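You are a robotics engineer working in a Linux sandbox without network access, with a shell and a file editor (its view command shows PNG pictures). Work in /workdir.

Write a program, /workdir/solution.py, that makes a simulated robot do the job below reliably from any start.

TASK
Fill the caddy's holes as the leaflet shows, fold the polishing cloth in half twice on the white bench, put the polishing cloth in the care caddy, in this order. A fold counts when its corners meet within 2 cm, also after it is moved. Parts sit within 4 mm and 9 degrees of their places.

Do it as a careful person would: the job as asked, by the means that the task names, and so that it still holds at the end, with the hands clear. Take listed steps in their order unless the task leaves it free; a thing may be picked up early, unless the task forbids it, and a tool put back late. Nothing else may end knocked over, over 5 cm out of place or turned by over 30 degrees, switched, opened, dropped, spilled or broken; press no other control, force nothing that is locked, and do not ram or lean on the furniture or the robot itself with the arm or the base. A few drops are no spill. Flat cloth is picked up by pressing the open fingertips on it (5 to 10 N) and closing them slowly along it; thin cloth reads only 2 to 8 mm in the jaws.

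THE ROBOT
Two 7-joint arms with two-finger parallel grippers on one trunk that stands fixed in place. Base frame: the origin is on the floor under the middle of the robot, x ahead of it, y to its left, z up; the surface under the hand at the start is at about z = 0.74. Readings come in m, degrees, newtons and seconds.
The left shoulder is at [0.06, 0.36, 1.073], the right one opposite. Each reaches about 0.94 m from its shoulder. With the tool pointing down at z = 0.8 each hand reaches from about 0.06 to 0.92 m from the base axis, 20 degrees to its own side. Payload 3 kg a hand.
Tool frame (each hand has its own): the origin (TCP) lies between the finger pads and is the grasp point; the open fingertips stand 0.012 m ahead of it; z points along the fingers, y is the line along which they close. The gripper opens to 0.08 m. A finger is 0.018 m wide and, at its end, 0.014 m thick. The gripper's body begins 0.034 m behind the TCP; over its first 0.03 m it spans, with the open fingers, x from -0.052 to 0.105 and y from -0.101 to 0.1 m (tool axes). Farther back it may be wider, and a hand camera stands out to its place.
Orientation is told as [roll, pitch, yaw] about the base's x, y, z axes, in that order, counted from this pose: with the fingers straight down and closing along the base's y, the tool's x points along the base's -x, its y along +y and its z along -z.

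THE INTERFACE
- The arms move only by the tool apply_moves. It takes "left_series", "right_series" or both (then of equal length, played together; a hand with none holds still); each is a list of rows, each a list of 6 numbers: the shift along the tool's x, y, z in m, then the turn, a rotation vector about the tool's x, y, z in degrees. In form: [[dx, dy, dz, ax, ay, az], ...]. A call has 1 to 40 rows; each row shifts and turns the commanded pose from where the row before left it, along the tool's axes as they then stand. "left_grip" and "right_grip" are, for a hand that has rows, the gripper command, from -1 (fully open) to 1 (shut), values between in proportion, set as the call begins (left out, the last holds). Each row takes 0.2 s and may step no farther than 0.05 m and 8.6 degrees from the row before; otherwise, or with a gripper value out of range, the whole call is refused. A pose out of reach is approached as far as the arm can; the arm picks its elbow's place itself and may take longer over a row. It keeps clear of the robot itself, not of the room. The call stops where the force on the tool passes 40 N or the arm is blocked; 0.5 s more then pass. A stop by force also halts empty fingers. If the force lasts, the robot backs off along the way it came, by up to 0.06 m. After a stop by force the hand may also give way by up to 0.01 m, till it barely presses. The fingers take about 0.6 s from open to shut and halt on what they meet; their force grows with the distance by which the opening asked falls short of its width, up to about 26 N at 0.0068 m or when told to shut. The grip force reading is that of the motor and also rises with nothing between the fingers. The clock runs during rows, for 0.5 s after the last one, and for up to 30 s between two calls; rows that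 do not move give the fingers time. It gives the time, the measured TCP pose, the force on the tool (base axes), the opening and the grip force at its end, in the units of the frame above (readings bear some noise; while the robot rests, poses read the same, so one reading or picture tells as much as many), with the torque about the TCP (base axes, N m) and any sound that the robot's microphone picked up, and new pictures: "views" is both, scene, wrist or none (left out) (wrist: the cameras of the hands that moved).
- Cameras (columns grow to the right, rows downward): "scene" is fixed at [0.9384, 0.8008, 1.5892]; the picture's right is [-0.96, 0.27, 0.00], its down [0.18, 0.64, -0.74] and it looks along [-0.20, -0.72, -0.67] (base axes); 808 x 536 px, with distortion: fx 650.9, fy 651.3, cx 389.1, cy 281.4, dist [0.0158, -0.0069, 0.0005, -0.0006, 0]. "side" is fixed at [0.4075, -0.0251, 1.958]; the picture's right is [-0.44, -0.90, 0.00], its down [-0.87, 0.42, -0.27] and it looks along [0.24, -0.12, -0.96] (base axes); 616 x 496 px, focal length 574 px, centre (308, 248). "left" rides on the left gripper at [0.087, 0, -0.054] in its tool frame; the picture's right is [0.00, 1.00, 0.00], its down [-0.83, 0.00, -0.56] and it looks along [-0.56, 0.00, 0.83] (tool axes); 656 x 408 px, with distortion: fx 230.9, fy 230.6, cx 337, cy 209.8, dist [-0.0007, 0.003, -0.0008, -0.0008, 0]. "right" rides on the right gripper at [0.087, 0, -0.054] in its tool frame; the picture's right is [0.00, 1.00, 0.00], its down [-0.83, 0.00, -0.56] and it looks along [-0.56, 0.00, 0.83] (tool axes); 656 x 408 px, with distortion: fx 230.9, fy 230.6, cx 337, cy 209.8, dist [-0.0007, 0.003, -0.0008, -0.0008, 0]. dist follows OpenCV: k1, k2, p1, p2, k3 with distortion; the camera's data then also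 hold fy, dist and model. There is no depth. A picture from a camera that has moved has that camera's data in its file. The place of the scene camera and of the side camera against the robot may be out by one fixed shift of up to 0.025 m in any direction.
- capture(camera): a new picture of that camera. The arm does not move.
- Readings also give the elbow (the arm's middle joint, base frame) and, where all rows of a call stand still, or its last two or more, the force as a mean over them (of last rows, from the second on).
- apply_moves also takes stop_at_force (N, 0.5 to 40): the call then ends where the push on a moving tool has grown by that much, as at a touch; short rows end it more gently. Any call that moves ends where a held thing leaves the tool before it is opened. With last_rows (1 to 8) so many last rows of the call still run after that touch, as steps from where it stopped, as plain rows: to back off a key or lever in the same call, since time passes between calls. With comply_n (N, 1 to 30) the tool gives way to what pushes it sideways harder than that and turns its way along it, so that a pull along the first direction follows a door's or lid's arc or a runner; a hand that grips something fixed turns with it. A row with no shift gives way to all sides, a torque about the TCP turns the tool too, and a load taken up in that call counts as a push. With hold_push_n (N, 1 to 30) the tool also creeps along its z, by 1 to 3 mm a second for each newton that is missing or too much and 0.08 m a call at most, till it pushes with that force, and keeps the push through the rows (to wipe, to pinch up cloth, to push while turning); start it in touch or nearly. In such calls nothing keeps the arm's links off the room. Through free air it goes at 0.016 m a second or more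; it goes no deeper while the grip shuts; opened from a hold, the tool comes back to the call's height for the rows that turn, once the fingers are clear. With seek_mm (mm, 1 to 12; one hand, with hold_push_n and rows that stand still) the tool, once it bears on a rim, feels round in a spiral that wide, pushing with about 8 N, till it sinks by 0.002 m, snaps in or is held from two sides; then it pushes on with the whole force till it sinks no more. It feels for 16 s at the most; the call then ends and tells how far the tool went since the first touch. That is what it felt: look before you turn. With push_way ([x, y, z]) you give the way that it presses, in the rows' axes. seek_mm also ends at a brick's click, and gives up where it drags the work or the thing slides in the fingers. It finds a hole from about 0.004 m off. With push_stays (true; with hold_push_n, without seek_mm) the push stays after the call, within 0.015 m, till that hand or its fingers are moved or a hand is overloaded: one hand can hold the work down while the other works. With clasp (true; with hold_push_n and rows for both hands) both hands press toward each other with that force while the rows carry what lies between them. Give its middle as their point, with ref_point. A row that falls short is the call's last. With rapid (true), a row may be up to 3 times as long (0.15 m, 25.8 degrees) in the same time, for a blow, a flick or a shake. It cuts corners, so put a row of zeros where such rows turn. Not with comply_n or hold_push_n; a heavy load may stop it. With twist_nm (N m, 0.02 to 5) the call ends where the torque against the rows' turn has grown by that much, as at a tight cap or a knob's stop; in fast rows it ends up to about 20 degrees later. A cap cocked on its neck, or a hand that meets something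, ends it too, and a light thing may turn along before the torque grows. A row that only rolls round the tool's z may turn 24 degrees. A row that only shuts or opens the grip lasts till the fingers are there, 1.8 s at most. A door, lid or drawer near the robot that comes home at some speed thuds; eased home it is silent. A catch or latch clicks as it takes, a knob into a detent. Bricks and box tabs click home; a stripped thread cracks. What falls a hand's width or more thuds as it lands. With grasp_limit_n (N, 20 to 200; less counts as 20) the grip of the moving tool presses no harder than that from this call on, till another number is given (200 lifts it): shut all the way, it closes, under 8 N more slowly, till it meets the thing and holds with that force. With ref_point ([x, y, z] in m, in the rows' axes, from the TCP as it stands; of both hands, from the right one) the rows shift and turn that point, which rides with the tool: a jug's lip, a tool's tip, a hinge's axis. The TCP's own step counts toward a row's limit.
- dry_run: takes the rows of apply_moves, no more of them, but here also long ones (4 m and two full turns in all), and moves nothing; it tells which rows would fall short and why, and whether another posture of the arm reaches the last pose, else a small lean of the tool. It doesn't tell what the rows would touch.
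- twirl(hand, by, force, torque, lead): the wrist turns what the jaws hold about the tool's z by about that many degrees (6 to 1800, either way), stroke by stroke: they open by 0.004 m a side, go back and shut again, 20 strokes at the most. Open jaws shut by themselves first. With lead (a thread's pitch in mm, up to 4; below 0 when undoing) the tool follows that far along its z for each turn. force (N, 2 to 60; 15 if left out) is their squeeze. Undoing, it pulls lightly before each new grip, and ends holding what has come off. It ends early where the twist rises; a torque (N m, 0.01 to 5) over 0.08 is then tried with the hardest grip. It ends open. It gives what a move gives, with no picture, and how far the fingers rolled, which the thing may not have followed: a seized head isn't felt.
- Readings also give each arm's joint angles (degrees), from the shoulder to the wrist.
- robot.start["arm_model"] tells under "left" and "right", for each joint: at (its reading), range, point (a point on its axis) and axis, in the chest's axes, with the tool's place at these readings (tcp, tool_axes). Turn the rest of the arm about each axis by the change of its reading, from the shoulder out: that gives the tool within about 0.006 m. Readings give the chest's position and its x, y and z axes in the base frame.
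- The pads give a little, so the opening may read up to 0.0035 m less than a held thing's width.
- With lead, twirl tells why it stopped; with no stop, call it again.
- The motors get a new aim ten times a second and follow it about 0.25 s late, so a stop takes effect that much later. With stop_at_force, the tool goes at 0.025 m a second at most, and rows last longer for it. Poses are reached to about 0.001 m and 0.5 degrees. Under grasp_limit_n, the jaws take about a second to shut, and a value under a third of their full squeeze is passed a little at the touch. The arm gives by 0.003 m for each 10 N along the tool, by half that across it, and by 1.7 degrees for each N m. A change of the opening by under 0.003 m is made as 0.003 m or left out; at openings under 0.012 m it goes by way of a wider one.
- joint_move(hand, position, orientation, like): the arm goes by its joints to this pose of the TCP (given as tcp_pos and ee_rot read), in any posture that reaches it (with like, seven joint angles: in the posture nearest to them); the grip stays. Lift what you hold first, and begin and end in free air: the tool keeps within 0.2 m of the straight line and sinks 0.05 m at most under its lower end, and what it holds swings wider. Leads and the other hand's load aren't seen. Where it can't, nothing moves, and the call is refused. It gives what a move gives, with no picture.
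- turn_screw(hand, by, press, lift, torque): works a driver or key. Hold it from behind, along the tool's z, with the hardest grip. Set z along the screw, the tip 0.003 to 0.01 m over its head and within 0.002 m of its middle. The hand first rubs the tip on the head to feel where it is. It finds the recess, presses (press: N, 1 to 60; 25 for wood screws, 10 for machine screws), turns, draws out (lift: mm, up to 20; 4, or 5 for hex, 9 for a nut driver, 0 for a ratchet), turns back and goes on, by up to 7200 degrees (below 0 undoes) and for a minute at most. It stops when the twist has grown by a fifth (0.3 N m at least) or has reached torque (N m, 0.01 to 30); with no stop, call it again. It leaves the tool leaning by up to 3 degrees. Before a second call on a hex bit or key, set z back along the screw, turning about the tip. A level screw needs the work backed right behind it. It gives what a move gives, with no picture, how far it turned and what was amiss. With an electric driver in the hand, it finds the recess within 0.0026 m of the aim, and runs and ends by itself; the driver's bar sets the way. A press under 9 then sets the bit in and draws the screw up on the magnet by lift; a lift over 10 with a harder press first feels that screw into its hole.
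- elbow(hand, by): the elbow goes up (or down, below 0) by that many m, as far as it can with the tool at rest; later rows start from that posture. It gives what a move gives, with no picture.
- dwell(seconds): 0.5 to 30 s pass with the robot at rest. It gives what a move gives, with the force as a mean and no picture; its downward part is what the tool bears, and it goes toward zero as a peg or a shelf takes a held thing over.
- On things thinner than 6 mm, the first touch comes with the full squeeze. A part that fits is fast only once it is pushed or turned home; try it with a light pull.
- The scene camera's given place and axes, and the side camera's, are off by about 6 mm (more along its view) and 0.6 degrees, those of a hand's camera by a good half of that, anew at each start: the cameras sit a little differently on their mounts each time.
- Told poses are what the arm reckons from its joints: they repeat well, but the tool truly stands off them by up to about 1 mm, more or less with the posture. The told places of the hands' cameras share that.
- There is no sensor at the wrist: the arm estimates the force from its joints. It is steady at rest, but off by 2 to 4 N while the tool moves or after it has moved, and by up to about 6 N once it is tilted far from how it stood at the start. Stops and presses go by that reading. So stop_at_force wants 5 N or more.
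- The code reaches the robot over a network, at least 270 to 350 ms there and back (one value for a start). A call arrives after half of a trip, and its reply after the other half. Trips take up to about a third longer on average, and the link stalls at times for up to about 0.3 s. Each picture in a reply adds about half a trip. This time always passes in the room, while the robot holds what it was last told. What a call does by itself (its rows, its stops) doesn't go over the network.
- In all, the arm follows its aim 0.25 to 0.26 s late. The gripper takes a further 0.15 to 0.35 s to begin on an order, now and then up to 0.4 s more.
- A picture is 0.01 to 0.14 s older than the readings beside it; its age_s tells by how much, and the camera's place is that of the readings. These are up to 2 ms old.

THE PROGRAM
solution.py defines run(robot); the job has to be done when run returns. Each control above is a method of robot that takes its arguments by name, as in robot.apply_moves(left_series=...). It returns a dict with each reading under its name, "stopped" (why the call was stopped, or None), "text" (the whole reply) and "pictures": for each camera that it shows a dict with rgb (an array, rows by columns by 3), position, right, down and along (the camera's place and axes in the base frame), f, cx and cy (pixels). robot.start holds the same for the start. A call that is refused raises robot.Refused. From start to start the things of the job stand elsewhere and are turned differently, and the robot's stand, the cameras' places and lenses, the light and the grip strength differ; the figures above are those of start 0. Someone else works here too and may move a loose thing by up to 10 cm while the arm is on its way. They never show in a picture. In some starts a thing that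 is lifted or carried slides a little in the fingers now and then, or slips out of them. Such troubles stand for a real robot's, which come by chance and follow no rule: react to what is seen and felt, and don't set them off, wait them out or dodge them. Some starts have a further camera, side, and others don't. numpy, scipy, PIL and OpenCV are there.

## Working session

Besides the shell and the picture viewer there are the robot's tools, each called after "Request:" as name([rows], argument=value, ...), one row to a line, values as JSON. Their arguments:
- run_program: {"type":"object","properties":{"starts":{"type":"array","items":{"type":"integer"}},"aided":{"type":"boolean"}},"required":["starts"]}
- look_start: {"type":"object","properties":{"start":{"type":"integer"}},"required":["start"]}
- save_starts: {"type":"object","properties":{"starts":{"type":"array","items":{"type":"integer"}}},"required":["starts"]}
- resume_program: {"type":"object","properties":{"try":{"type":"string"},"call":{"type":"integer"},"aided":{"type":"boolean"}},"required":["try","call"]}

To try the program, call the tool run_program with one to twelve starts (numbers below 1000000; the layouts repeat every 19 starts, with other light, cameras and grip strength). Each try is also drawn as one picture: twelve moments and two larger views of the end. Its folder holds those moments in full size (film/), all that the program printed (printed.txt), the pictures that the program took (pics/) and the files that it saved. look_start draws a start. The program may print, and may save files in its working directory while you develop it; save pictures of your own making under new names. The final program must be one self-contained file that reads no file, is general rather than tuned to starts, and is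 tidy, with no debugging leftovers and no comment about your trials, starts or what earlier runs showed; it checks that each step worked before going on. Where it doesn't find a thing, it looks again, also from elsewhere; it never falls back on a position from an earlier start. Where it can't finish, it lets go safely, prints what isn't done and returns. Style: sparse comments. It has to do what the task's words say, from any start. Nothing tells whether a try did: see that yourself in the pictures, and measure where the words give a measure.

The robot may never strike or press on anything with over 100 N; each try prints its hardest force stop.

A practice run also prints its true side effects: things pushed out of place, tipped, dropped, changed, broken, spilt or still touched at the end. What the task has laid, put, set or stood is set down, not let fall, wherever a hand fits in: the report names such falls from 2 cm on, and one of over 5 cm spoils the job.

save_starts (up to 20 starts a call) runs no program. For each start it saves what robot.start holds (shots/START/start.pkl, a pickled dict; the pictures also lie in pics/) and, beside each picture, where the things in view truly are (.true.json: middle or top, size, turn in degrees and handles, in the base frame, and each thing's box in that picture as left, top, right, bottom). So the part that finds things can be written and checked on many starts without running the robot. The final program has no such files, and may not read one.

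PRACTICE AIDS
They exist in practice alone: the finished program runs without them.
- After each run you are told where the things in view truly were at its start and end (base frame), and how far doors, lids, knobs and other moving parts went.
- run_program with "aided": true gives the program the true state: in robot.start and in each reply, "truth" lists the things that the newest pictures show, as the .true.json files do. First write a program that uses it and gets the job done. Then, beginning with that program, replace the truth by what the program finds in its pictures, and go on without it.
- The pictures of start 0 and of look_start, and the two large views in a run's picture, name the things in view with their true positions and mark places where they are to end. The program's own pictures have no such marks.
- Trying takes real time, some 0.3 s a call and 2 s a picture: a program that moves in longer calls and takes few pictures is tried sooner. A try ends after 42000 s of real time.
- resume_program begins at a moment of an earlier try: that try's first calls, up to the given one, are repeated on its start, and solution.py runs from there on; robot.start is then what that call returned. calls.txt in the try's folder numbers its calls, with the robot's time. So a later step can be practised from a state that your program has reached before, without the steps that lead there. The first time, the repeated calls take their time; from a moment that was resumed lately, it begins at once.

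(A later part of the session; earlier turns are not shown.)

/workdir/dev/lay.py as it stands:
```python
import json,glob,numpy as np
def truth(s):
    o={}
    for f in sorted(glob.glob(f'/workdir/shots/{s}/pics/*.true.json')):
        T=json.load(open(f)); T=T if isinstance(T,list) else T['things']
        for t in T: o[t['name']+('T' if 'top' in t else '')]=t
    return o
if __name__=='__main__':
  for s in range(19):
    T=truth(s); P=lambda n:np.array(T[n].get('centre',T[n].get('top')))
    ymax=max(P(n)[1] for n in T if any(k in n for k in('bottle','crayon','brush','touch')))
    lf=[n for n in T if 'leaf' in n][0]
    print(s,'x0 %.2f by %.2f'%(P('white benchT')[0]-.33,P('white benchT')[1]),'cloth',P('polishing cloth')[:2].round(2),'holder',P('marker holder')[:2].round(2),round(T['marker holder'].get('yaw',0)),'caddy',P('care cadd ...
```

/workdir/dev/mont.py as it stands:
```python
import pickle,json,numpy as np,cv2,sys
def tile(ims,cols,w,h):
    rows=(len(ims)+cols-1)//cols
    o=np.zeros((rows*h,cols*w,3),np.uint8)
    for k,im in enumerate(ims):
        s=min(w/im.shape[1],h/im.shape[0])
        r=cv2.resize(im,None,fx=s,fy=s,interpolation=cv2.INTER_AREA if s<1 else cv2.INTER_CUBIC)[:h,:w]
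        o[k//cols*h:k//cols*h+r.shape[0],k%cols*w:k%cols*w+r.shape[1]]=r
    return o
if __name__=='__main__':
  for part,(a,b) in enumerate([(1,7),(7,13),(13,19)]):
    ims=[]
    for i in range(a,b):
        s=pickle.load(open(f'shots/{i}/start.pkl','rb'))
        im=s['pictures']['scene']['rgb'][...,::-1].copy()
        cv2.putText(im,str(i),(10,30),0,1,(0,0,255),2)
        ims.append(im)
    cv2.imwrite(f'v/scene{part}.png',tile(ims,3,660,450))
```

```bash
cd /workdir; cat src/f_cloth.py src/b3_cloth.py
```

```text
# Fingertip paths as advance and height in m, then the share of the scooping roll.
LAY = [(0, 0.135), (0.02, 0.118), (0.045, 0.098), (0.07, 0.075), (0.095, 0.05), (0.118, 0.026), (0.135, 0.012), (0.145, 0.008)]
PEEL = [(0.001, 0.012, 0.6), (0.003, 0.03, 0.15), (0.007, 0.058, 0), (0.02, 0.095, 0), (0.042, 0.122, 0), (0.07, 0.133, 0)]
ARC = [(-0.111, 0.116), (-0.08, 0.1), (-0.058, 0.081), (-0.038, 0.06), (-0.022, 0.039), (-0.01, 0.019), (-0.003, 0.006), (0, 0)]
HANG = [(0.005, 0.025, 0.9), (0.02, 0.06, 0.7), (0.05, 0.1, 0.4), (0.07, 0.135, 0.15), (0.08, 0.17, 0), (0.08, 0.29, 0)]
DRAPE = [(-0.148, 0.128), (-0.118, 0.118), (-0.088, 0.102), (-0.063, 0.082), (-0.04, 0.056), (-0.023, 0.03), (-0.011, 0.01), (0, 0)]
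SIDE, LAYER = 0.302, 0.0009
ROLL, LEAN = 25, 5
OVERHANG, GAP = 0.019, 0.007
INSET, SPAN, LAND, ASIDE = 0.016, 0.114, 0.012, 0.03
# The weave's middle line lies this far ahead of the middles of the cloth's wavy left and right edge.
WEAVE = (0.0033, -0.0007)
SHORT = 0.012


def by_tips(p, R):
    return p - TIP * R[:, 2], R


def astride(middle, yaw, half=0.131):
    """Both hands back to back on a line, the left one toward that bearing."""
    return {"left": by_tips(middle + heading(yaw) * half, ori(yaw - 180)), "right": by_tips(middle - heading(yaw) * half, ori(yaw))}


def sideways(hand, roll=0.0, lean=0.0):
    """Jaws closing along x with the camera outward; a roll tips the fingers away from the robot."""
    return about(Y, -ROLL * roll) @ ori(90 if hand == "right" else -90, lean)


def measures(c, length, width, within):
    """Whether the corners span a rectangle of that size."""
    sides = np.sort(norm(c - np.roll(c, 1, 0)))
    return abs(sides - [width, width, length, length]).max() < within


class Folder(Filler):
    """Folds the cloth and lays it in the caddy's tray."""

    def together(self, stands, **options):
        self.follow({h: [s[h] for s in stands] for h in stands[0]}, **options)
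        return not self.reading["stopped"] and all(self.near(h, goal, 0.012) for h, goal in stands[-1].items())

    def has_cloth(self, hands, layers):
        return all(self.width(h) > (layers - 0.6) * LAYER for h in hands)

    def release(self, hands, opening=0.04):
        DBG.tag = 'loose'  #D
        self.rest(hands, 3, grip=opening)
        self.shift(hands, Z * 0.14, step=0.02)

    def see_cloth(self, yaw=90, z=1.0, level=FLAT):
        """The cloth's border from above."""
        for _ in range(5):
            if self.cloth is None:
                self.cloth = rough_cloth(self.look(SURVEY + [((0.55, 0.15, 1.05), 60)]))
                continue
            view = self.look([(at(self.cloth + heading(yaw) * 0.02, z), yaw)], lean=-20)[0]
            border, area = outline(view, self.cloth, level)
            before, self.cloth = self.cloth, border.mean(0) if area > 0.008 else None
            if self.cloth is not None and norm(self.cloth - before) < 0.04:
                return border
        raise Trouble("the cloth was not found")

    def drag(self, p, yaw, to, turn=0.0):
        """Press the right hand's open fingertips on the cloth and slide it."""
        DBG.tag = 'drag'  #D
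        self.travel("right", p + Z * 0.06, ori(yaw), grip=0.08)
        self.go("right", p + Z * (TIP + 0.008), ori(yaw), step=0.02)
        self.rest(["right"], 5, hold_push_n=5)
        z = self.pose("right")[0][2]
        way = [(at(q, z), ori(yaw + turn)) for q in (p + 0.3 * (to - p), to + unit(to - p) * 0.0015)]
        self.follow({"right": way}, step=0.008, turn=4, hold_push_n=5)
        self.shift(["right"], Z * 0.08, step=0.02)
        self.cloth = at(to, FLAT) + about(Z, turn) @ at(self.cloth - p, 0)

    def lift_middle(self):
        """Pinch both ends of the flat cloth's middle line and lift it; return that line's middle and bearing."""
        for _ in range(6):
            DBG.tag = 'flat'  #D
            border = self.see_cloth(180, 1.04)
            c = corners(border, 0)
            DBG.cloth('flat', c)  #D
            if not measures(c, SIDE, SIDE, 0.04):
                raise Trouble("the cloth does not lie flat")
            left, right = ((c[i] + c[3 - i]) / 2 + unit(c[3 - i] - c[i]) * WEAVE[i] for i in (0, 1))
            middle, yaw = (left + right) / 2, bearing(left - right)
            lack = 0.012 - ease("right", *astride(middle, yaw)["right"])
            if lack > 0:
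                spot = c[1] + unit(middle - c[1]) * 0.075
                self.drag(spot, yaw + 45, spot + unit(c[1] - middle) * (lack + 0.015))
                continue
            for hand in ("right", "left"):
                self.posture(hand, *ELBOW_OUT[hand])
            DBG.tag = 'pinch'  #D
            for hand in ("right", "left"):
                self.travel(hand, *astride(at(middle, 0.9), yaw, 0.14)[hand], grip=0.04)
            self.together([astride(middle + Z * 0.05, yaw)] * 3, views="wrist")
            if unmoved(self.view("right"), border) and self.together([astride(middle + Z * 0.001, yaw)], step=0.02):
                for count, opening in ((3, None), (1, 0.028), (1, 0.016), (4, 0.0)):
                    self.rest(HANDS, count, grip=opening, hold_push_n=7)
                L('# held', mm([self.width(h) for h in HANDS]))  #D
                way = [astride(middle + Z * z, yaw) for z in (0.015, 0.04, 0.075, 0.11, 0.145, 0.16)]
                if max(map(self.width, HANDS)) < 3.3 * LAYER and self.has_cloth(HANDS, 2):
                    DBG.tag = 'hoist'  #D
                    if self.together(way) and self.has_cloth(HANDS, 2):
                        return middle, yaw
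                    self.together([astride(middle + Z * 0.008, yaw)], step=0.02)
            L('# pinch again')  #D
            self.release(HANDS, 0.05)
        raise Trouble("the cloth could not be pinched")

    def lane(self):
        """y of the strip's fold: clear of the other things and within the left arm's reach."""
        balls = self.balls()
        balls = balls[(balls[:, 0] < self.edge + 0.38) & (balls[:, 2] > BENCH)]
        y = (balls[:, 1] + balls[:, 3] + np.where(balls[:, 2] > HOLDER_TOP, 0.12, 0.043)).max(initial=-0.05)
        while ease("left", *astride(np.array([self.edge + 0.135, y, FLAT]), 0)["left"]) < 0.02 and y < 0.2:
            y += 0.005
        return y

    def first_fold(self):
        """Lift the middle line and lay the doubled cloth down with one end over the bench's edge."""
        middle, yaw = self.lift_middle()
        hem = np.array([self.edge - OVERHANG + 0.152, self.lane() + 0.155, FLAT])
        way = [astride(middle + (hem + Y * 0.02 - middle) * u + Z * 0.16, yaw * (1 - u)) for u in np.linspace(0, 1, 14)[1:]]
        turned = self.together(way + way[-1:] * 3)
        DBG.tag = 'lay'  #D
        if not (turned and self.together([astride(hem - Y * u + Z * z, 0) for u, z in LAY])):
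            raise Trouble("the doubled cloth could not be laid down")
        self.release(HANDS, 0.05)
        (left, _), (right, _) = self.pose("left"), self.pose("right")
        DBG.tag = 'apart'  #D
        self.together([{"left": (left + a, ori(turn - 180)), "right": (right + b, ori(turn))} for a, b, turn in (
            ([0, 0.08, 0.02], [0, -0.04, 0.06], 10), ([-0.02, 0.2, 0.05], [0.04, -0.06, 0.08], 50), ([-0.06, 0.28, 0.08], [0.1, -0.06, 0.1], 90))])
        self.cloth = hem - Y * 0.08

    def overhang(self, border, y):
        return self.edge - border[abs(border[:, 1] - y) < 0.008, 0].min(initial=1)

    def scoop(self, spots, lean, layers):
        """Slip a finger under the cloth where it overhangs the bench's edge, at a y for each hand, and close on it."""
        def stand(out, z, roll=1.0, opening=0.08):
            turns = {h: sideways(h, roll, lean) for h in spots}
            return {h: by_tips(np.array([self.edge - GAP - out, spots[h], FLAT + z]) + R[:, 1] * np.sign(R[0, 1]) * opening / 2, R)
                    for h, R in turns.items()}

        for hand in spots:
            self.posture(hand, *ELBOW_OUT[hand])
        DBG.tag = 'to scoop'  #D
        ahead = np.clip(self.edge - 0.49, -0.08, 0)
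        way = [stand(ahead, 0.16, 0), stand(0.75 * ahead, 0.08, 0), stand(0, 0.03, 0.3), stand(0.028, 0.015, 0.7), stand(0.024, -0.021)]
        ready = self.together(way, step=0.025, turn=5)
        DBG.tag = 'scoop'  #D
        if ready and self.together([stand(0.001, -0.021), stand(0, 0.003)], step=0.005):
            for opening in (0.062, 0.044, 0.026):
                self.together([stand(0, 0.003, 1, opening)], step=0.004, grip=opening)
            self.rest(spots, 1, grip=0.013)
            self.rest(spots, 3, grip=0.0)
            DBG.peek(self, spots)  #D
            L('# scooped', mm([self.width(h) for h in spots]))  #D
            if self.has_cloth(spots, layers):
                return True
            self.rest(spots, 3, grip=0.02)
            self.together([stand(0.03, 0.015, 0.7, 0.02)], step=0.006)
        self.together(way[2::-1], step=0.02, grip=0.08)
        return False

    def second_fold(self):
        """Take the strip's near corners and lay them on the far ones."""
        for attempt in range(8):
            DBG.tag = 'strip'  #D
            border = self.see_cloth()
            c = corners(border, 0)
            DBG.cloth('strip', c)  #D
            if not measures(c, SIDE, SIDE / 2, 0.03):
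                raise Trouble("the first fold did not come out even")
            skew, y = bearing(c[2] + c[3] - c[0] - c[1]), c[0, 1] - INSET
            # The raised loop along the fold looks longer from above than it is.
            over, inner = self.overhang(border, y), self.overhang(border, y - SPAN) - 0.006
            L('# over', mm([over, inner]), 'skew %.1f' % skew, 'edge err', mm(self.edge - DBG.edge()))  #D
            if abs(skew) > 4 or max(abs(over - OVERHANG), 0.65 * abs(inner - OVERHANG)) > 0.0045 + 0.0005 * attempt:
                length = 0.6 * over + 0.4 * inner + self.cloth[0] - self.edge if abs(skew) <= 4 else SIDE / 2
                goal = [self.edge - OVERHANG + length, np.clip(self.cloth[1], self.lane() + 0.07, self.lane() + 0.09), FLAT]
                self.drag(self.cloth, 90 + skew, np.array(goal), -skew * (abs(skew) > 2))
            elif self.scoop({"right": y - SPAN, "left": y}, LEAN, 2):
                break
        else:
            raise Trouble("the strip's corners could not be gripped")

        def stand(p, roll=0.0):
            return {h: by_tips(p - Y * SPAN * (h == "right"), sideways(h, roll, LEAN)) for h in HANDS}

        start, pull = np.array([self.edge - GAP, y, FLAT]), 0.0
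        DBG.cloth('scooped', origin=start)  #D
        while ease("right", *stand(start + X * (0.265 - pull))["right"]) < 0.015 and pull < 0.08:
            pull += 0.005
        DBG.tag = 'lift'  #D
        way = [stand(start + X * (u - pull * z / 0.133) + Z * z, roll) for u, z, roll in PEEL]
        lifted = self.together(way + way[-1:] * 2, step=0.02, views="wrist")
        border, area = outline(self.view("right"), start + X * 0.2)
        if not (lifted and area and self.has_cloth(HANDS, 2)):
            raise Trouble("the strip's corners could not be lifted")
        far = corner(border, 45)
        DBG.cloth('lifted %.3f' % pull, origin=far)  #D
        end = far - X * (over - GAP + SHORT) - Y * (INSET + 0.001) + Z * LAND
        DBG.tag = 'arc'  #D
        self.together([stand(end + X * u + Z * z) for u, z in ARC], step=0.02)
        DBG.peek(self, HANDS)  #D
        DBG.cloth('landed', origin=far)  #D
        self.release(HANDS)
        self.cloth = far - [0.075, 0.075, 0]

    def take_square(self):
        """Turn the square's loose edges to the robot, slide them over the bench's edge and grip them."""
        DBG.tag = 'square'  #D
        c = corners(self.see_cloth(z=0.95), 0)
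        DBG.cloth('square', c)  #D
        if not measures(c, SIDE / 2, SIDE / 2, 0.03):
            raise Trouble("the second fold did not come out even")
        yaw = bearing(c[3] - c[0])
        spot = (c[0] + c[3]) / 2 + heading(yaw - 90) * 0.045
        self.drag(spot, yaw + 90, np.array([self.edge + 0.041 - OVERHANG, self.lane() + 0.085, FLAT]), 90 - yaw)
        misses = 0
        for attempt in range(12):
            DBG.tag = 'edge'  #D
            border = self.see_cloth(z=0.95)
            c = corners(border, 0)
            middle, skew = (c[0] + c[1]) / 2, bearing(c[0] - c[1]) - 90
            over = self.overhang(border, middle[1] + ASIDE)
            DBG.cloth('edge %.1f skew %.1f' % (over * 1000, skew), origin=np.array([self.edge, middle[1] + ASIDE, FLAT]))  #D
            excess = over - OVERHANG - 0.002 * min(misses + 1, 3)
            if abs(excess) > 0.003 + 0.0003 * attempt or abs(skew) > 10:
                spot = middle + heading(skew) * max(0.045, 0.03 + over)
                self.drag(spot, 180 + skew, spot + X * excess, -skew * (abs(skew) > 10))
            elif self.scoop({"right": middle[1] + ASIDE}, 0, 4 if misses < 3 else 3):
                return np.array([self.edge - GAP, middle[1] + ASIDE, FLAT + 0.003]), over - GAP
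            else:
                misses += 1
        raise Trouble("the folded cloth could not be gripped")

    def lay_in_tray(self):
        tips, flap = self.take_square()
        DBG.cloth('scooped4', origin=tips)  #D
        DBG.tag = 'hang'  #D
        self.follow({"right": [by_tips(tips + X * u + Z * z, sideways("right", roll)) for u, z, roll in HANG]}, step=0.025)
        DBG.tag = 'carry'  #D
        yaw = self.caddy[2] % 180
        views = self.look([(at(self.caddy, 1.05) - heading(yaw) * 0.06, yaw)], ())
        DBG.cloth('hung')  #D
        if rough_caddy(views, [], self.caddy) is not self.caddy:
            L('# note caddy doubted')  #D
            self.renew(self.look_at(at(self.caddy, 0), (), 1.05))
        middle, yaw = self.tray(), self.caddy[2] % 180
        R = ori(yaw)
        end = middle + R[:, 1] * (0.06 - flap) + heading(yaw) * 0.55 * ASIDE + Z * LAND
        way = [by_tips(end + R[:, 1] * u + Z * z, R) for u, z in DRAPE]
        DBG.tag = 'tray'  #D
        if not (self.travel("right", at(way[0][0], 1.04), R, ()) and self.has_cloth(["right"], 3)):
            raise Trouble("the folded cloth could not be carried to the caddy")
        self.follow({"right": [(at(way[0][0], 0.93), R)] * 3 + way}, step=0.02)
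        DBG.peek(self, ['right']); DBG.cloth('down')  #D
        self.release(["right"])
        self.cloth = middle
        for _ in range(4):
            DBG.tag = 'end'  #D
            border = self.see_cloth(z=0.97, level=TRAY + 0.005)
            local = (border - middle) @ about(Z, yaw)[:, :2]
            DBG.cloth('END %s %s %s' % (mm(local.min(0)), mm(local.max(0)), round(wrap(yaw - self.caddy[2]))))  #D
            if (abs(local) < TRAY_HALF).all():
                return
            off = about(Z, yaw)[:, :2] @ (local.min(0) + local.max(0)) / 2
            spot = middle + heading(yaw) * 0.02 + Z * 0.005
            if norm(off) < 0.004 or norm(off) > 0.07:
                break
            self.drag(spot + off, yaw, spot)
        raise Trouble("the cloth does not lie wholly in the caddy's tray")


def outline(view, near, z=FLAT, reach=0.26):
    """Border points of the cloth around a spot, seen from above, and its area; no points if it is not there."""
    cell = 0.001
    span = np.arange(-reach, reach, cell)
    points = at(near, z) + grid(span, span, [0.0])[:, :, 0]
    uv = view.project(points)
    green = greenish(sample(view.tone, uv)) & view.sees(uv)
    green = cv2.morphologyEx(np.uint8(green), cv2.MORPH_OPEN, np.ones((2, 2), np.uint8), anchor=(0, 0))
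    border = max(cv2.findContours(green, cv2.RETR_EXTERNAL, cv2.CHAIN_APPROX_NONE)[0], key=cv2.contourArea, default=np.zeros((0, 1, 2), int))
    return points[border[:, 0, 1], border[:, 0, 0]], cv2.contourArea(border) * cell ** 2 if len(border) else 0.0


def rough_cloth(views):
    """Middle of the cloth, or None."""
    points = grid(np.arange(0.25, 0.95, 0.005), np.arange(-0.6, 0.6, 0.005), [FLAT])[:, :, 0]
    cover = cv2.GaussianBlur(from_above(views, lambda v: v.like("cloth"), points)[0], (0, 0), 12)
    return points[np.unravel_index(cover.argmax(), cover.shape)] if cover.max() > 0.15 else None


def corner(border, toward):
    """The corner that points to that bearing, where the two edges beside it meet."""
    tip = border[(border @ heading(toward)).argmax()]
    gap, side = norm(border - tip), (border - tip) @ heading(toward + 90)
    normals, offsets = [], []
    for sign in (-1, 1):
        edge = border[(gap > 0.006) & (gap < 0.03) & (sign * side > 0), :2]
        if len(edge) < 8:
            return tip
        normals.append(np.linalg.svd(edge - edge.mean(0), full_matrices=False)[2][1])
        offsets.append(normals[-1] @ edge.mean(0))
    meet = at(np.linalg.lstsq(normals, offsets, rcond=None)[0], tip[2])
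    return meet if norm(meet - tip) < 0.006 else tip


def corners(border, yaw):
    """Near-left, near-right, far-right and far-left corner of a cloth that lies roughly along that bearing."""
    turned = cv2.minAreaRect(np.float32(border[:, :2]))[2]
    yaw += (turned - yaw + 45) % 90 - 45
    return np.array([corner(border, yaw + a) for a in (135, 225, 315, 45)])


def unmoved(view, border):
    """Whether the cloth's border near this camera is still where it was."""
    near = norm(border - view.given) < 0.22
    border, out = border[near], unit(border[near] - border.mean(0)) * 0.005
    inner, outer = view.project(border - out), view.project(border + out)
    step = (sample(view.tone, outer) - sample(view.tone, inner))[view.sees(inner) & view.sees(outer), 0]
    return len(step) > 50 and (step > 0.12).mean() > 0.6
```

```bash
cd /workdir; cat src/b1_view.py src/b2_parts.py
```

```text
# Mean and spread of log(red/green), log(blue/green) and log brightness, against the bench's white.
COLOURS = {
    "blue": (-0.45, 0.55, -0.2, 0.25, 0.25, 0.7), "brown": (0.40, -0.28, -0.75, 0.14, 0.17, 0.55),
    "black": (0.02, 0.02, -1.7, 0.14, 0.15, 0.65), "label": (0.01, -0.01, 0.0, 0.08, 0.09, 0.45),
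    "white": (0.0, 0.02, 0.1, 0.07, 0.08, 0.4), "grey": (0.02, 0.0, -0.35, 0.07, 0.08, 0.35),
    "green": (-0.58, -0.43, -0.65, 0.25, 0.18, 0.55), "cream": (0.12, -0.22, 0.0, 0.07, 0.10, 0.35),
    "red": (0.92, -0.1, -0.4, 0.28, 0.2, 0.6), "yellow": (0.23, -1.1, -0.1, 0.14, 0.33, 0.55),
    "tan": (0.26, -0.43, -0.2, 0.08, 0.13, 0.4), "hole": (0.31, -0.44, -1.5, 0.16, 0.25, 0.65),
    "cloth": (-0.55, -0.04, -0.34, 0.2, 0.1, 0.4),
}


def grid(*axes):
    return np.stack(np.meshgrid(*axes, indexing="ij"), -1)


def sample(image, uv):
    flat = uv.reshape(-1, 2).astype(np.float32)
    padded = np.resize(flat, (-(-len(flat) // 1024), 1024, 2))
    values = cv2.remap(image, padded, None, cv2.INTER_LINEAR)
    return values.reshape(-1, *image.shape[2:])[:len(flat)].reshape(uv.shape[:-1] + image.shape[2:])


def greenish(tone):
    red, blue = tone[..., 0], tone[..., 1]
    return (red < -0.13) & (blue < 0.15 - 0.2 * red) & (blue > -0.25)


class View:
    """A picture with its camera; `fix` is that camera's mounting error, shared between its views."""

    def __init__(self, picture, fix, tool=None, opening=0.08):
        self.fix, self.tool, self.cache = fix, tool, {}
        self.given = np.array(picture["position"], float)
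        self.axes = Rot.from_matrix(np.array([picture[k] for k in ("right", "down", "along")]).T).as_matrix()
        self.f = np.array([picture["f"], picture.get("fy", picture["f"])])
        self.middle = np.array([picture["cx"], picture["cy"]])
        self.dist = np.array(picture.get("dist", np.zeros(5)), float)
        rgb = picture["rgb"].astype(np.float32)
        self.free = np.zeros(rgb.shape[:2], np.float32)
        self.free[3:-3, 3:-3] = 1
        if tool is not None:
            for side in (-1, 1):
                corners = [[x, side * (opening / 2 + y), z] for x in (-0.011, 0.011)
                           for y, z in ((-0.001, 0.013), (0.016, 0.013), (-0.001, -0.012), (0.004, -0.05), (0.032, -0.05))]
                outline = cv2.convexHull(self.project(tool[0] + corners @ tool[1].T).astype(np.int32))
                cv2.fillConvexPoly(self.free, outline, 0)
        spots = self.project(grid(np.arange(0.3, 1.0, 0.008), np.arange(-0.5, 0.5, 0.008), [BENCH]))
        seen = sample(rgb, spots)[self.sees(spots)]
        seen = seen[seen.max(1) < 1.38 * seen.min(1)]
        white = np.median(seen[seen[:, 1] >= np.percentile(seen[:, 1], 40)], 0) if len(seen) > 30 else np.full(3, 160)
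        self.rgb = (rgb / white).astype(np.float32)
        log = np.log(cv2.GaussianBlur(self.rgb, (0, 0), 0.6) + 0.04)
        self.tone = np.dstack([log[..., 0] - log[..., 1], log[..., 2] - log[..., 1], log.max(2)])

    def place(self, fix=None):
        fix = self.fix if fix is None else fix
        return self.given + self.axes @ fix[:3], self.axes @ Rot.from_rotvec(fix[3:]).as_matrix()

    def project(self, points, fix=None):
        eye, axes = self.place(fix)
        q = (points - eye) @ axes
        x, y = (np.clip(q[..., i] / np.maximum(q[..., 2], 1e-4), -2.5, 2.5) for i in (0, 1))
        k1, k2, p1, p2, k3 = self.dist
        r2 = x * x + y * y
        k = 1 + r2 * (k1 + r2 * (k2 + r2 * k3))
        bent = [x * k + 2 * p1 * x * y + p2 * (r2 + 2 * x * x), y * k + 2 * p2 * x * y + p1 * (r2 + 2 * y * y)]
        return np.where(q[..., 2:] > 0.01, np.stack(bent, -1) * self.f + self.middle, -99)

    def rays(self, uv):
        flat = cv2.undistortPoints(((uv - self.middle) / self.f).reshape(-1, 1, 2), np.eye(3), self.dist)[:, 0]
        return unit(np.c_[flat, np.ones(len(flat))] @ self.place()[1].T)

    def sees(self, uv):
        return sample(self.free, uv) > 0.99

    def bare(self):
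        return cv2.erode(np.float32(~greenish(self.tone)), np.ones((5, 5)))

    def like(self, colour):
        if colour not in self.cache:
            mean, spread = np.float32(COLOURS[colour]).reshape(2, 3)
            self.cache[colour] = np.exp(-0.25 * (((self.tone - mean) / spread) ** 2).sum(2)) * self.free
        return self.cache[colour]


def from_above(views, image_of, points):
    """Mean of an image over the views that see each point, and the number of those views."""
    total, count = 0, 0
    for view in views:
        uv = view.project(points)
        seen = view.sees(uv)
        total, count = total + sample(image_of(view), uv) * seen, count + seen
    return (total / np.maximum(count, 1)).astype(np.float32), count


def hole_place(caddy, name, z=RIM):
    """The caddy's pose is x, y and the bearing from its middle to the row of holes."""
    return at(caddy, z) + heading(caddy[2]) * 0.1023 + heading(caddy[2] + 90) * KINDS[name].hole[0] / 1000


def find_box(views, z, size, last=None, holes=(), beside=None):
    """Rough pose (x, y, yaw) of a wooden box whose top lies at z and has the holes (x, y, radius), or None.

    With its last pose given it is sought near there, and that pose is kept unless another fits clearly better.
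    """
    cell = 0.003
    points = grid(np.arange(0.15, 1.1, cell), np.arange(-0.8, 0.45, cell), [z])[:, :, 0]
    wood = from_above(views, lambda v: (v.like("tan") + v.like("hole") - 0.5) * v.bare(), points)[0]
    dark = from_above(views, lambda v: v.like("hole") - v.like("tan"), points)[0]
    barred = np.zeros(wood.shape, bool) if last is None else norm(points - at(last, z)) > 0.12
    if beside is not None:
        barred |= (abs((points - at(beside, 0)) @ about(Z, beside[2])[:, :2]) < 0.145).all(-1)
    span = np.arange(-60, 61) * cell
    found = []
    for yaw in np.arange(-180, 180, 2.0) if last is None else last[2] + np.arange(-30, 31, 2.0):
        local = grid(span, span) @ about(Z, yaw)[:2, :2]
        beyond = (abs(local) - np.array(size) / 2).max(2)
        inside, outside = (beyond < 0) & (beyond > -0.02), (beyond > 0.008) & (beyond < 0.025)
        score = cv2.filter2D(wood, -1, np.float32(inside / inside.sum() - outside / outside.sum()))
        pattern = np.zeros(beyond.shape, np.float32)
        for x, y, r in holes:
            gap = norm(local - [x, y]) - r
            disc, ring = gap < -0.001, (gap > 0.002) & (gap < 0.008)
            pattern += (disc / disc.sum() - ring / ring.sum()) / (len(holes) + 2)
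        score = np.where(barred, -1, score + cv2.filter2D(dark, -1, pattern))
        found.append((score.max(), np.r_[points.reshape(-1, 3)[score.argmax(), :2], yaw]))
        if last is not None and yaw == last[2]:
            found.append((score[norm(points - at(last, z)) < 0.008].max() + 0.08, last))
            DBG.old = found[-1][0]  #D
    score, pose = max(found, key=lambda f: f[0])
    DBG.box = score  #D
    return pose if score > 0.3 else last


def rough_caddy(views, empty, last=None):
    return find_box(views, RIM, CADDY, last, [(*hole_place((0, 0, 0), name)[:2], KINDS[name].hole[1] / 1000) for name in empty])


def spot_hole(view, guess, r, within):
    """Pixel of the middle of an empty hole near the guess, or None."""
    around = heading(np.arange(0, 360, 10.0))
    eye = view.place()[0]
    if eye[2] - RIM < 0.45 * norm(eye - guess):
        return None
    lip = 1.2 * norm(eye - guess) / view.f[0]
    for reach in (within, within / 4, within / 16):
        span = np.linspace(-reach, reach, 13)
        tries = guess + grid(span, span, [0.0]).reshape(-1, 1, 3)
        inner, outer = (view.project(tries + around * (r + d)) for d in (-lip, lip))
        step = np.clip(sample(view.tone, outer)[..., 2] - sample(view.tone, inner)[..., 2], -0.3, 0.7)
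        step *= np.minimum(2 * sample(view.like("tan"), view.project(tries + around * (r + 2 * lip))), 1)
        i = step.mean(1).argmax()
        guess = tries[i, 0]
    return view.project(guess) if (step[i] > 0.12).mean() > 0.7 and view.sees(inner[i]).mean() > 0.8 else None


def fit_caddy(sightings, caddy, fix=None):
    """Caddy pose from hole sightings (view, name, pixel); with `fix`, the camera's mounting too."""
    def misses(x):
        mount = x[3:] if fix is not None else None
        seen = [(v.project(hole_place(x, n), mount) - uv) / (0.3 + 0.12 / norm(v.given - hole_place(x, n)))
                for v, n, uv in sightings]
        return np.concatenate(seen + [[(x[2] - caddy[2]) / 2], x[3:] / np.repeat([0.004, 0.007], 3)[:len(x) - 3]])

    start = np.r_[caddy, [] if fix is None else fix]
    x = least_squares(misses, start, loss="soft_l1", x_scale=np.where(np.arange(len(start)) == 2, 1, 0.004)).x
    DBG.res = misses(x)[:2 * len(sightings)]  #D
    if fix is not None:
        fix[:] = x[3:]
    return x[:3]


def side_frame(view, feet, axes):
    eye = view.place()[0] - feet
    toward = unit(eye - (eye * axes).sum(-1, keepdims=True) * axes)
    return eye, toward, np.cross(axes, toward)


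def colour_fit(view, name, feet, axes):
    """How well the colours match a part at each pose (foot, axis), and the share of it in view."""
    marks = []
    for lo, hi, r, colour in KINDS[name].bands:
        pale = colour in ("label", "white", "grey")
        for h in np.linspace(lo, hi, 5 if hi - lo > 30 else 3)[1:-1]:
            for side in (-1, 1):
                marks.append((h, 0.82 * r, 0.57 * r * side, colour, 0.35 if pale else 1.0))
                marks += [] if pale else [(h, 0, (1.15 * r + 4) * side, colour, -0.6)]
    marks += [(hi, 0.4 * r * side, 0, colour, 0.7 if pale else 2.0) for side in (-1, 1)]
    h, front, aside, colours, weight = (np.array(column) for column in zip(*marks))
    eye, toward, across = side_frame(view, feet, axes)
    uv = view.project(feet[:, None] + np.c_[h, front, aside] / 1000 @ np.stack([axes, toward, across], 1))
    facing = (unit(eye - axes * hi / 2000) * axes).sum(1, keepdims=True)
    weight = weight * np.where(h == hi, np.maximum(facing, 0) ** 3, np.minimum(3 * (1 - facing ** 2) + 0.1, 1))
    match = sum((sample(view.like(c), uv[:, colours == c]) * weight[:, colours == c]).sum(1) for c in set(colours))
    share = np.maximum(weight, 0)
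    return match / share.sum(1), (view.sees(uv) * share).sum(1) / share.sum(1)


def outline_fit(view, name, feet, axes, blur):
    """Contrast across the part's outline and band edges; blur is the half step in pixels."""
    bands = KINDS[name].bands
    eye, toward, across = side_frame(view, feet, axes)
    along = (eye * axes).sum(-1)
    total = count = 0
    for lo, hi, r, colour in bands:
        r, last = r / 1000, hi == bands[-1][1]
        cos = np.minimum(r / np.maximum((eye * toward).sum(-1), 1e-6), 1)[:, None]
        points, ways = [], []
        for side in (-1, 1):
            out = toward * cos + side * across * np.sqrt(1 - cos ** 2)
            for h in np.linspace(lo, hi, 2 + max(2, int(hi - lo) // 8))[1:-1]:
                points.append(feet + axes * h / 1000 + out * r)
                ways.append(out)
        for h, sign in ((lo, -1), (hi, 1)):
            open_end = (last if sign > 0 else lo == 0) & (sign * (along - h / 1000) > 0)
            if len(bands) > 2 and h == bands[2][1]:
                continue
            for turn in np.linspace(-1.1, 1.1, 7):
                out = np.where(open_end[:, None], -1, 1) * toward * np.cos(turn) + across * np.sin(turn)
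                points.append(feet + axes * h / 1000 + out * r)
                ways.append(np.where(open_end[:, None], out, sign * axes))
        points, ways = np.stack(points, 1), np.stack(ways, 1)
        uv = view.project(points)
        step = unit(view.project(points + ways * 0.001) - uv) * blur
        contrast = norm(sample(view.rgb, uv + step) - sample(view.rgb, uv - step))
        inside = sample(view.like(colour), uv - step * (1 + 1 / blur))
        total = total + (contrast / (contrast + 0.4) * np.sqrt(inside) * view.sees(uv + step)).sum(1)
        count += uv.shape[1]
    return total / count


def climb(score, start, spread, rounds=7, count=120):
    """Seek the best score near the start by ever narrower random tries."""
    rng = np.random.default_rng(0)
    best, scale = np.array(start, float), 1.0
    for _ in range(rounds):
        tries = best + rng.normal(size=(count, len(best))) * spread * scale
        tries[0] = best
        scores = score(tries, scale)
        best, scale = tries[np.argsort(scores)[-max(3, count // 20):]].mean(0), scale * 0.6
    return best


def agreement(views, name, feet, axes, outlined=True):
    match, seen = np.sum([colour_fit(v, name, feet, axes) for v in views], 0)
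    if outlined:
        match = 0.5 * match + sum(outline_fit(v, name, feet, axes, 1.5) for v in views)
    return match / (seen + 0.3)


def refine_part(views, name, foot, axis, within=0.004):
    """Best pose near the given one, and how well it agrees with the views."""
    upright = axis[2] > 0.99
    half = height(name) / 2
    side = X if upright else unit(np.cross(Z, axis))

    def poses(x):
        if upright:
            return np.c_[x, np.full(len(x), foot[2])], np.tile(Z, (len(x), 1))
        axes = unit(axis + (side * x[:, 3:4] + np.cross(axis, side) * x[:, 4:5]) / half)
        return x[:, :3] - axes * half, axes

    def score(x, scale):
        feet, axes = poses(x)
        sunk = np.maximum(BENCH + radius(name) * norm(axes[:, :2]) - np.minimum(feet[:, 2], (feet + axes * half)[:, 2]), 0)
        return sum(outline_fit(v, name, feet, axes, max(1.0, 0.7 * within * scale * v.f[0] / norm(v.given - foot)))
                   + 0.2 * scale * colour_fit(v, name, feet, axes)[0] for v in views) - 50 * sunk

    start = foot[:2] if upright else np.r_[foot + axis * half, 0, 0]
    feet, axes = poses(climb(score, start, within, *((7, 60) if upright else (9, 250)))[None])
    quality = agreement(views, name, feet, axes)[0]
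    axis = unit(at(axes[0], 0)) if abs(axes[0, 2]) < 0.14 else axes[0]
    return feet[0] + (axes[0] - axis) * half, axis, quality


def held_pose(view, name, foot, axis):
    """Pose of a part that may have slid or swung between the pads."""
    tcp, R = view.tool
    tries = grid(np.arange(-0.006, 0.034, 0.001), np.arange(-50, 51) * 0.02).reshape(-1, 2)
    swing = Rot.from_rotvec(R[:, 1] * tries[:, 1:])
    feet, axes = tcp + swing.apply(foot - tcp - axis * tries[:, :1]), swing.apply(axis)
    score = outline_fit(view, name, feet, axes, 2.0) + 0.5 * colour_fit(view, name, feet, axes)[0]
    i = (score - 0.033 * np.log1p(((tries / [0.002, 0.015]) ** 2).sum(1))).argmax()
    DBG.held = (mm(tries[i, 0]), round(np.degrees(tries[i, 1]), 1), 0, round(float(score[i]), 2), round(float(score[norm(tries).argmin()]), 2))  #D
    return feet[i], axes[i]


def seek_part(views, name, box, lying=False, taken=np.zeros((0, 4))):
    """Best pose of a part within the box (x0, x1, y0, y1) that is not inside the taken balls."""
    step = 0.006 if lying else 0.004
    spots = grid(np.arange(box[0], box[1], step), np.arange(box[2], box[3], step), [0.0]).reshape(-1, 3)
    lo, hi, _, colour = KINDS[name].bands[int(name == "marker")]
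    band = (lo + hi) / 2000
    if lying:
        levels = [spots + Z * (BENCH + radius(name) + dz) for dz in (0.0, 0.012, 0.03)]
        middles = np.vstack([s[np.argsort(from_above(views, lambda v: v.like(colour), s)[0])[-120:]] for s in levels])
        ways = unit(np.vstack([heading(np.arange(0, 360, 10.0)) + Z * rise for rise in (0, -0.28, 0.28)]))
        axes = np.tile(ways, (len(middles), 1))
        feet = np.repeat(middles, len(ways), 0) - axes * band
        keep = np.minimum(feet[:, 2], feet[:, 2] + axes[:, 2] * height(name)) > BENCH + radius(name) - 0.008
    else:
        feet = spots + Z * (TRAY if name in ("marker", "brush") else BENCH)
        axes = np.tile(Z, (len(feet), 1))
        keep = from_above(views, lambda v: v.like(colour), feet + Z * band)[0] > 0.1
    for ball in taken:
        keep &= norm(feet + axes * band - ball[:3]) > ball[3] + 0.005
    feet, axes = feet[keep], axes[keep]
    if not len(feet):
        return None, None, 0.0
    best = np.argsort(agreement(views, name, feet, axes, outlined=False))[-1500:]
    feet, axes = feet[best], axes[best]
    scores = agreement(views, name, feet, axes)
    found = []
    for _ in range(4):
        i = scores.argmax()
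        found.append(refine_part(views, name, feet[i], axes[i], step * 0.8))
        scores[(norm(feet - feet[i]) < 0.02) & (axes @ axes[i] > 0.9)] = -1
    DBG.alt = sorted(round(float(f[2]), 2) for f in found)  #D
    return max(found, key=lambda f: f[2])


def part_balls(name, foot, axis):
    return np.array([[*(foot + axis * h / 1000), r / 1000] for lo, hi, r, _ in KINDS[name].bands
                     for h in np.linspace(lo + min(r, 4), hi - 0.6 * r, 1 + int((hi - lo) / 8))])


def slab_balls(middle, a, b, r=0.002):
    u, v = (np.linspace(-1, 1, int(norm(side) / 0.007) + 2) for side in (a, b))
    points = middle + grid(u, v).reshape(-1, 2) @ [a, b]
    return np.c_[points, np.full(len(points), r)]


def find_leaflet(views):
    """Balls covering the leaflet's sloping face, from features matched between the views."""
    sift, matcher, marks, points = cv2.SIFT_create(contrastThreshold=0.02), cv2.BFMatcher(), [], []
    for view in views:
        grey = np.uint8(np.clip(view.rgb.mean(2) * 170, 0, 255))
        keys, codes = sift.detectAndCompute(grey, np.uint8(view.free))
        marks.append((view.place()[0], view.rays(np.array([k.pt for k in keys])), codes))
    for i, (a, rays_a, codes_a) in enumerate(marks):
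        for b, rays_b, codes_b in marks[:i]:
            for m, second in matcher.knnMatch(codes_a, codes_b, k=2):
                u, v = rays_a[m.queryIdx], rays_b[m.trainIdx]
                if m.distance < 0.85 * second.distance and u @ v < 0.995:
                    s, t = np.linalg.lstsq(np.c_[u, -v], b - a, rcond=None)[0]
                    if min(s, t) > 0.05 and norm(a + s * u - b - t * v) < 0.003:
                        points.append(a + s * u)
    points = np.reshape(points, (-1, 3))
    points = points[(abs(points - [0.95, 0, 0.885]) < [0.3, 0.55, 0.125]).all(1)]
    best = []
    for yaw in np.arange(-30, 30.1, 1.0):
        feet = points @ heading(yaw) - (points[:, 2] - BENCH) * LEAFLET_SLOPE
        for foot in feet:
            best = max(best, points[abs(feet - foot) < 0.004], key=len)
            if len(best) == (abs(feet - foot) < 0.004).sum():
                ahead, offset = heading(yaw), foot
    if len(best) < 12:
        return None
    left = np.cross(Z, ahead)
    lo, hi = np.percentile(best @ left, [3, 97])
    DBG.leaf = (len(best), len(points), bearing(ahead), ahead * offset + left * (lo + hi) / 2, hi - lo, np.linalg.lstsq(np.c_[best[:, 2], best @ left, np.ones(len(best))], best @ ahead, rcond=None)[0][0])  #D
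    rise = (ahead * LEAFLET_SLOPE + Z) * 0.1325
    return slab_balls(at(ahead * offset + left * (lo + hi) / 2, BENCH) + rise, rise, left * max(0.43 - (hi - lo) / 2, 0.23), 0.004)


def find_edge(views, around):
    """x of the white bench's near edge."""
    xs, ys = np.arange(0.17, 0.66, 0.001), np.arange(-0.25, 0.25, 0.01) + around
    points, found = grid(xs, ys, [BENCH])[:, :, 0], []
    for view in views:
        uv = view.project(points)
        light = sample(view.rgb, uv).min(2)
        step = np.roll(light, -2, 0) - np.roll(light, 2, 0)
        lit = ndimage.minimum_filter1d(sample(view.like("white"), uv), 9, axis=0)
        for j, y in enumerate(ys):
            peaks = np.flatnonzero((step[:, j] > 0.15) & (np.roll(lit[:, j], -9) > 0.4) & np.roll(view.sees(uv[:, j]), 6)
                                   & (step[:, j] == ndimage.maximum_filter1d(step[:, j], 11)))
            found += [(xs[i - 4:i + 5] @ step[i - 4:i + 5, j] / step[i - 4:i + 5, j].sum(), y) for i in peaks if 4 < i < len(xs) - 12]
    found = np.reshape(found, (-1, 2))
    close = max((found[abs(found[:, 0] - x) < 0.004] for x in found[:, 0]), key=len, default=[])
    return np.median(close[:, 0]) if len(close) >= 12 else None
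```

```bash
cd /workdir; cat dev/mc.py; cat dev/rep.py; cat dev/tags.py
```

```text
# lying-part planner on random poses: python dev/mc.py N
import sys,pickle,os,numpy as np,importlib.util,collections
sys.path.insert(0,'/workdir/dev')
from lay import truth
sp=importlib.util.spec_from_file_location('s','/workdir/solution.py'); m=importlib.util.module_from_spec(sp); sp.loader.exec_module(m); m.L=lambda *a:m.__dict__.update(last=a)
class F:
    class Refused(Exception): pass
    def __init__(s,n): s.start=pickle.load(open(f'/workdir/shots/{n%19}/start.pkl','rb'))
    def dry_run(s,**k): return {'text':'every row is in reach'}
def job(n,name):
    T=truth(n%19); j=m.Filler(F(n)); f=lambda k:next(t for q,t in T.items() if all(w in q for w in k.split()) and 'centre' in t and ('holder' in k)==('holder' in q))
    j.edge=T['white benchT']['top'][0]-.35; c=T['care caddy']; j.caddy=np.r_[c['centre'][:2],c['yaw']+90]; h=T['marker holder']; j.holder=np.r_[h['centre'][:2],h['yaw']+90]
    N=list(m.KINDS); j.seated=N[:N.index(name)]; j.parts={k:(np.array(f(k)['centre'])-m.Z*m.height(k)/2,m.Z) for k in N[N.index(name):]}; j.cloth=np.array(T['polishing cloth']['centre']); return j
if __name__=='__main__':
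    rng=np.random.default_rng(0); C=collections.Counter()
    for i in range(int(sys.argv[1])):
        name=list(m.KINDS)[i%6]; n=rng.integers(19); j=job(n,name); B=j.balls(name); p0=j.parts[name][0]
        for _ in range(100):
            u=rng.random()**3; c=p0+(m.at(j.caddy,0)-p0)*u+rng.normal(size=3)*.05; ax=m.heading(rng.uniform(0,360)); loc=(c-m.at(j.caddy,0))@m.about(m.Z,j.caddy[2])
            tray=abs(loc[:2]).max()<.13; foot=m.at(c,(m.TRAY if tray else m.BENCH)+m.radius(name))-ax*m.height(name)/2; own=m.part_balls(name,foot,ax); low=B.copy(); low[(low[:,3]==.002),2]=foot[2]
            if c[0]>j.edge+.02 and (m.norm(own[:,None,:3]-low[:,:3])-own[:,3:]-low[:,3]).min()>0: break
        j.parts[name]=(foot,ax)
        try: assert j.plan(name,True); g=m.last[-1]; r='hole' if g[2]==m.SOCKET else 'stand' if g[2]==m.BENCH else 'relay'
        except AssertionError:
            def ok(b,w=.022): return any(m.stances(h,foot,ax,g,b) for h in m.HANDS for g in m.grips(name,ax))
            flat=B[B[:,3]<=.002]
            r='dest' if ok(B) else 'narrow' if ok(B,.008) else 'parts' if ok(flat,.008) else 'walls' if ok(B[-1:]) else 'reach'
        C[name,'tray' if tray else 'bench',r]+=1
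    D=collections.Counter()
    for k,v in C.items(): D[k[1:]]+=v
    print(sorted(D.items()))
# rep.py RUN [starts]: short report; stops after the second "short"/stall
import sys,glob,re
run=sys.argv[1]; W=int(sys.argv[2]) if len(sys.argv)>2 else 150
for d in [f'/workdir/runs/{run}_start{s}' for s in sys.argv[3:]] or sorted(glob.glob(f'/workdir/runs/{run}_start*')):
    L=open(d+'/log.txt').read().split('\n'); n=int(d.split('start')[-1]); print('==',n,'L%d'%(n%19),L[0][:W] if L[0].startswith('{') else ''); bad=0; probes=0
    for i,l in enumerate(L):
        if l.startswith('# probe'): probes+= not re.search(r' 0 0 ',l)
        if l.startswith('!! crash'): print('CRASH',[x.strip()[:120] for x in L[i:i+30] if re.match(r'\S*(Trouble|Error|Refused)',x)][:1],[x.strip()[-30:] for x in L[i:i+14] if 'File' in x][-1:],'probes',probes)
        elif l.startswith('!! short') or ('!! stopped' in l and 'changed by' not in l):
            bad+=1
            if bad<3: print(l[:W] if l[0]=='!' else ' '.join(l.split()[:2])+l[l.index(' w '):][:W])
        elif bad<3 and (l.startswith(('##','# over','# scooped','# pinch','# note')) or re.match(r'# held \[\S+, \S+\]$',l)): print(l[:W].lstrip('# '))
# tags.py OUT cols w RUN tag:cam[:k][:crop] starts...
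import sys,cv2,glob,pickle,numpy as np
sys.path.insert(0,'/workdir/dev')
from mont import tile
def pics(run,start):
    d=f'/workdir/runs/{run}_start{start}'; r=pickle.load(open(d+'/rec.pkl','rb'))
    nos=sorted({f.split('/')[-1][:-4].split('_')[0] for f in glob.glob(d+'/pics/*.png')},key=int)
    for x,n in zip(r,nos): x['no']=n; x['dir']=d
    return r
def get(run,start,tag,cam,k=-1):
    c=[x for x in pics(run,start) if x['tag']==tag and cam in x['pics']]
    if not c or k>=len(c): return None
    return c[k],cv2.imread(f"{c[k]['dir']}/pics/{c[k]['no']}_{cam}.png")
if __name__=='__main__':
    out,cols,w,run=sys.argv[1],int(sys.argv[2]),int(sys.argv[3]),sys.argv[4]; ims=[]
    for s in sys.argv[6:]:
        for spec in sys.argv[5].split(','):
            p=spec.split(':'); g=get(run,s,p[0],p[1],int(p[2]) if len(p)>2 and p[2] else -1)
            im=g[1] if g else np.zeros((408,656,3),np.uint8)
            if len(p)>3: x0,y0,x1,y1=map(int,p[3].split('.')); im=cv2.resize(im[y0:y1,x0:x1],None,fx=2,fy=2,interpolation=cv2.INTER_CUBIC)
            cv2.putText(im,f'{s} {p[0]}',(5,20),0,0.7,(0,255,255),2); ims.append(im)
    cv2.imwrite(out,tile(ims,cols,w,int(w*ims[0].shape[0]/ims[0].shape[1])))
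```

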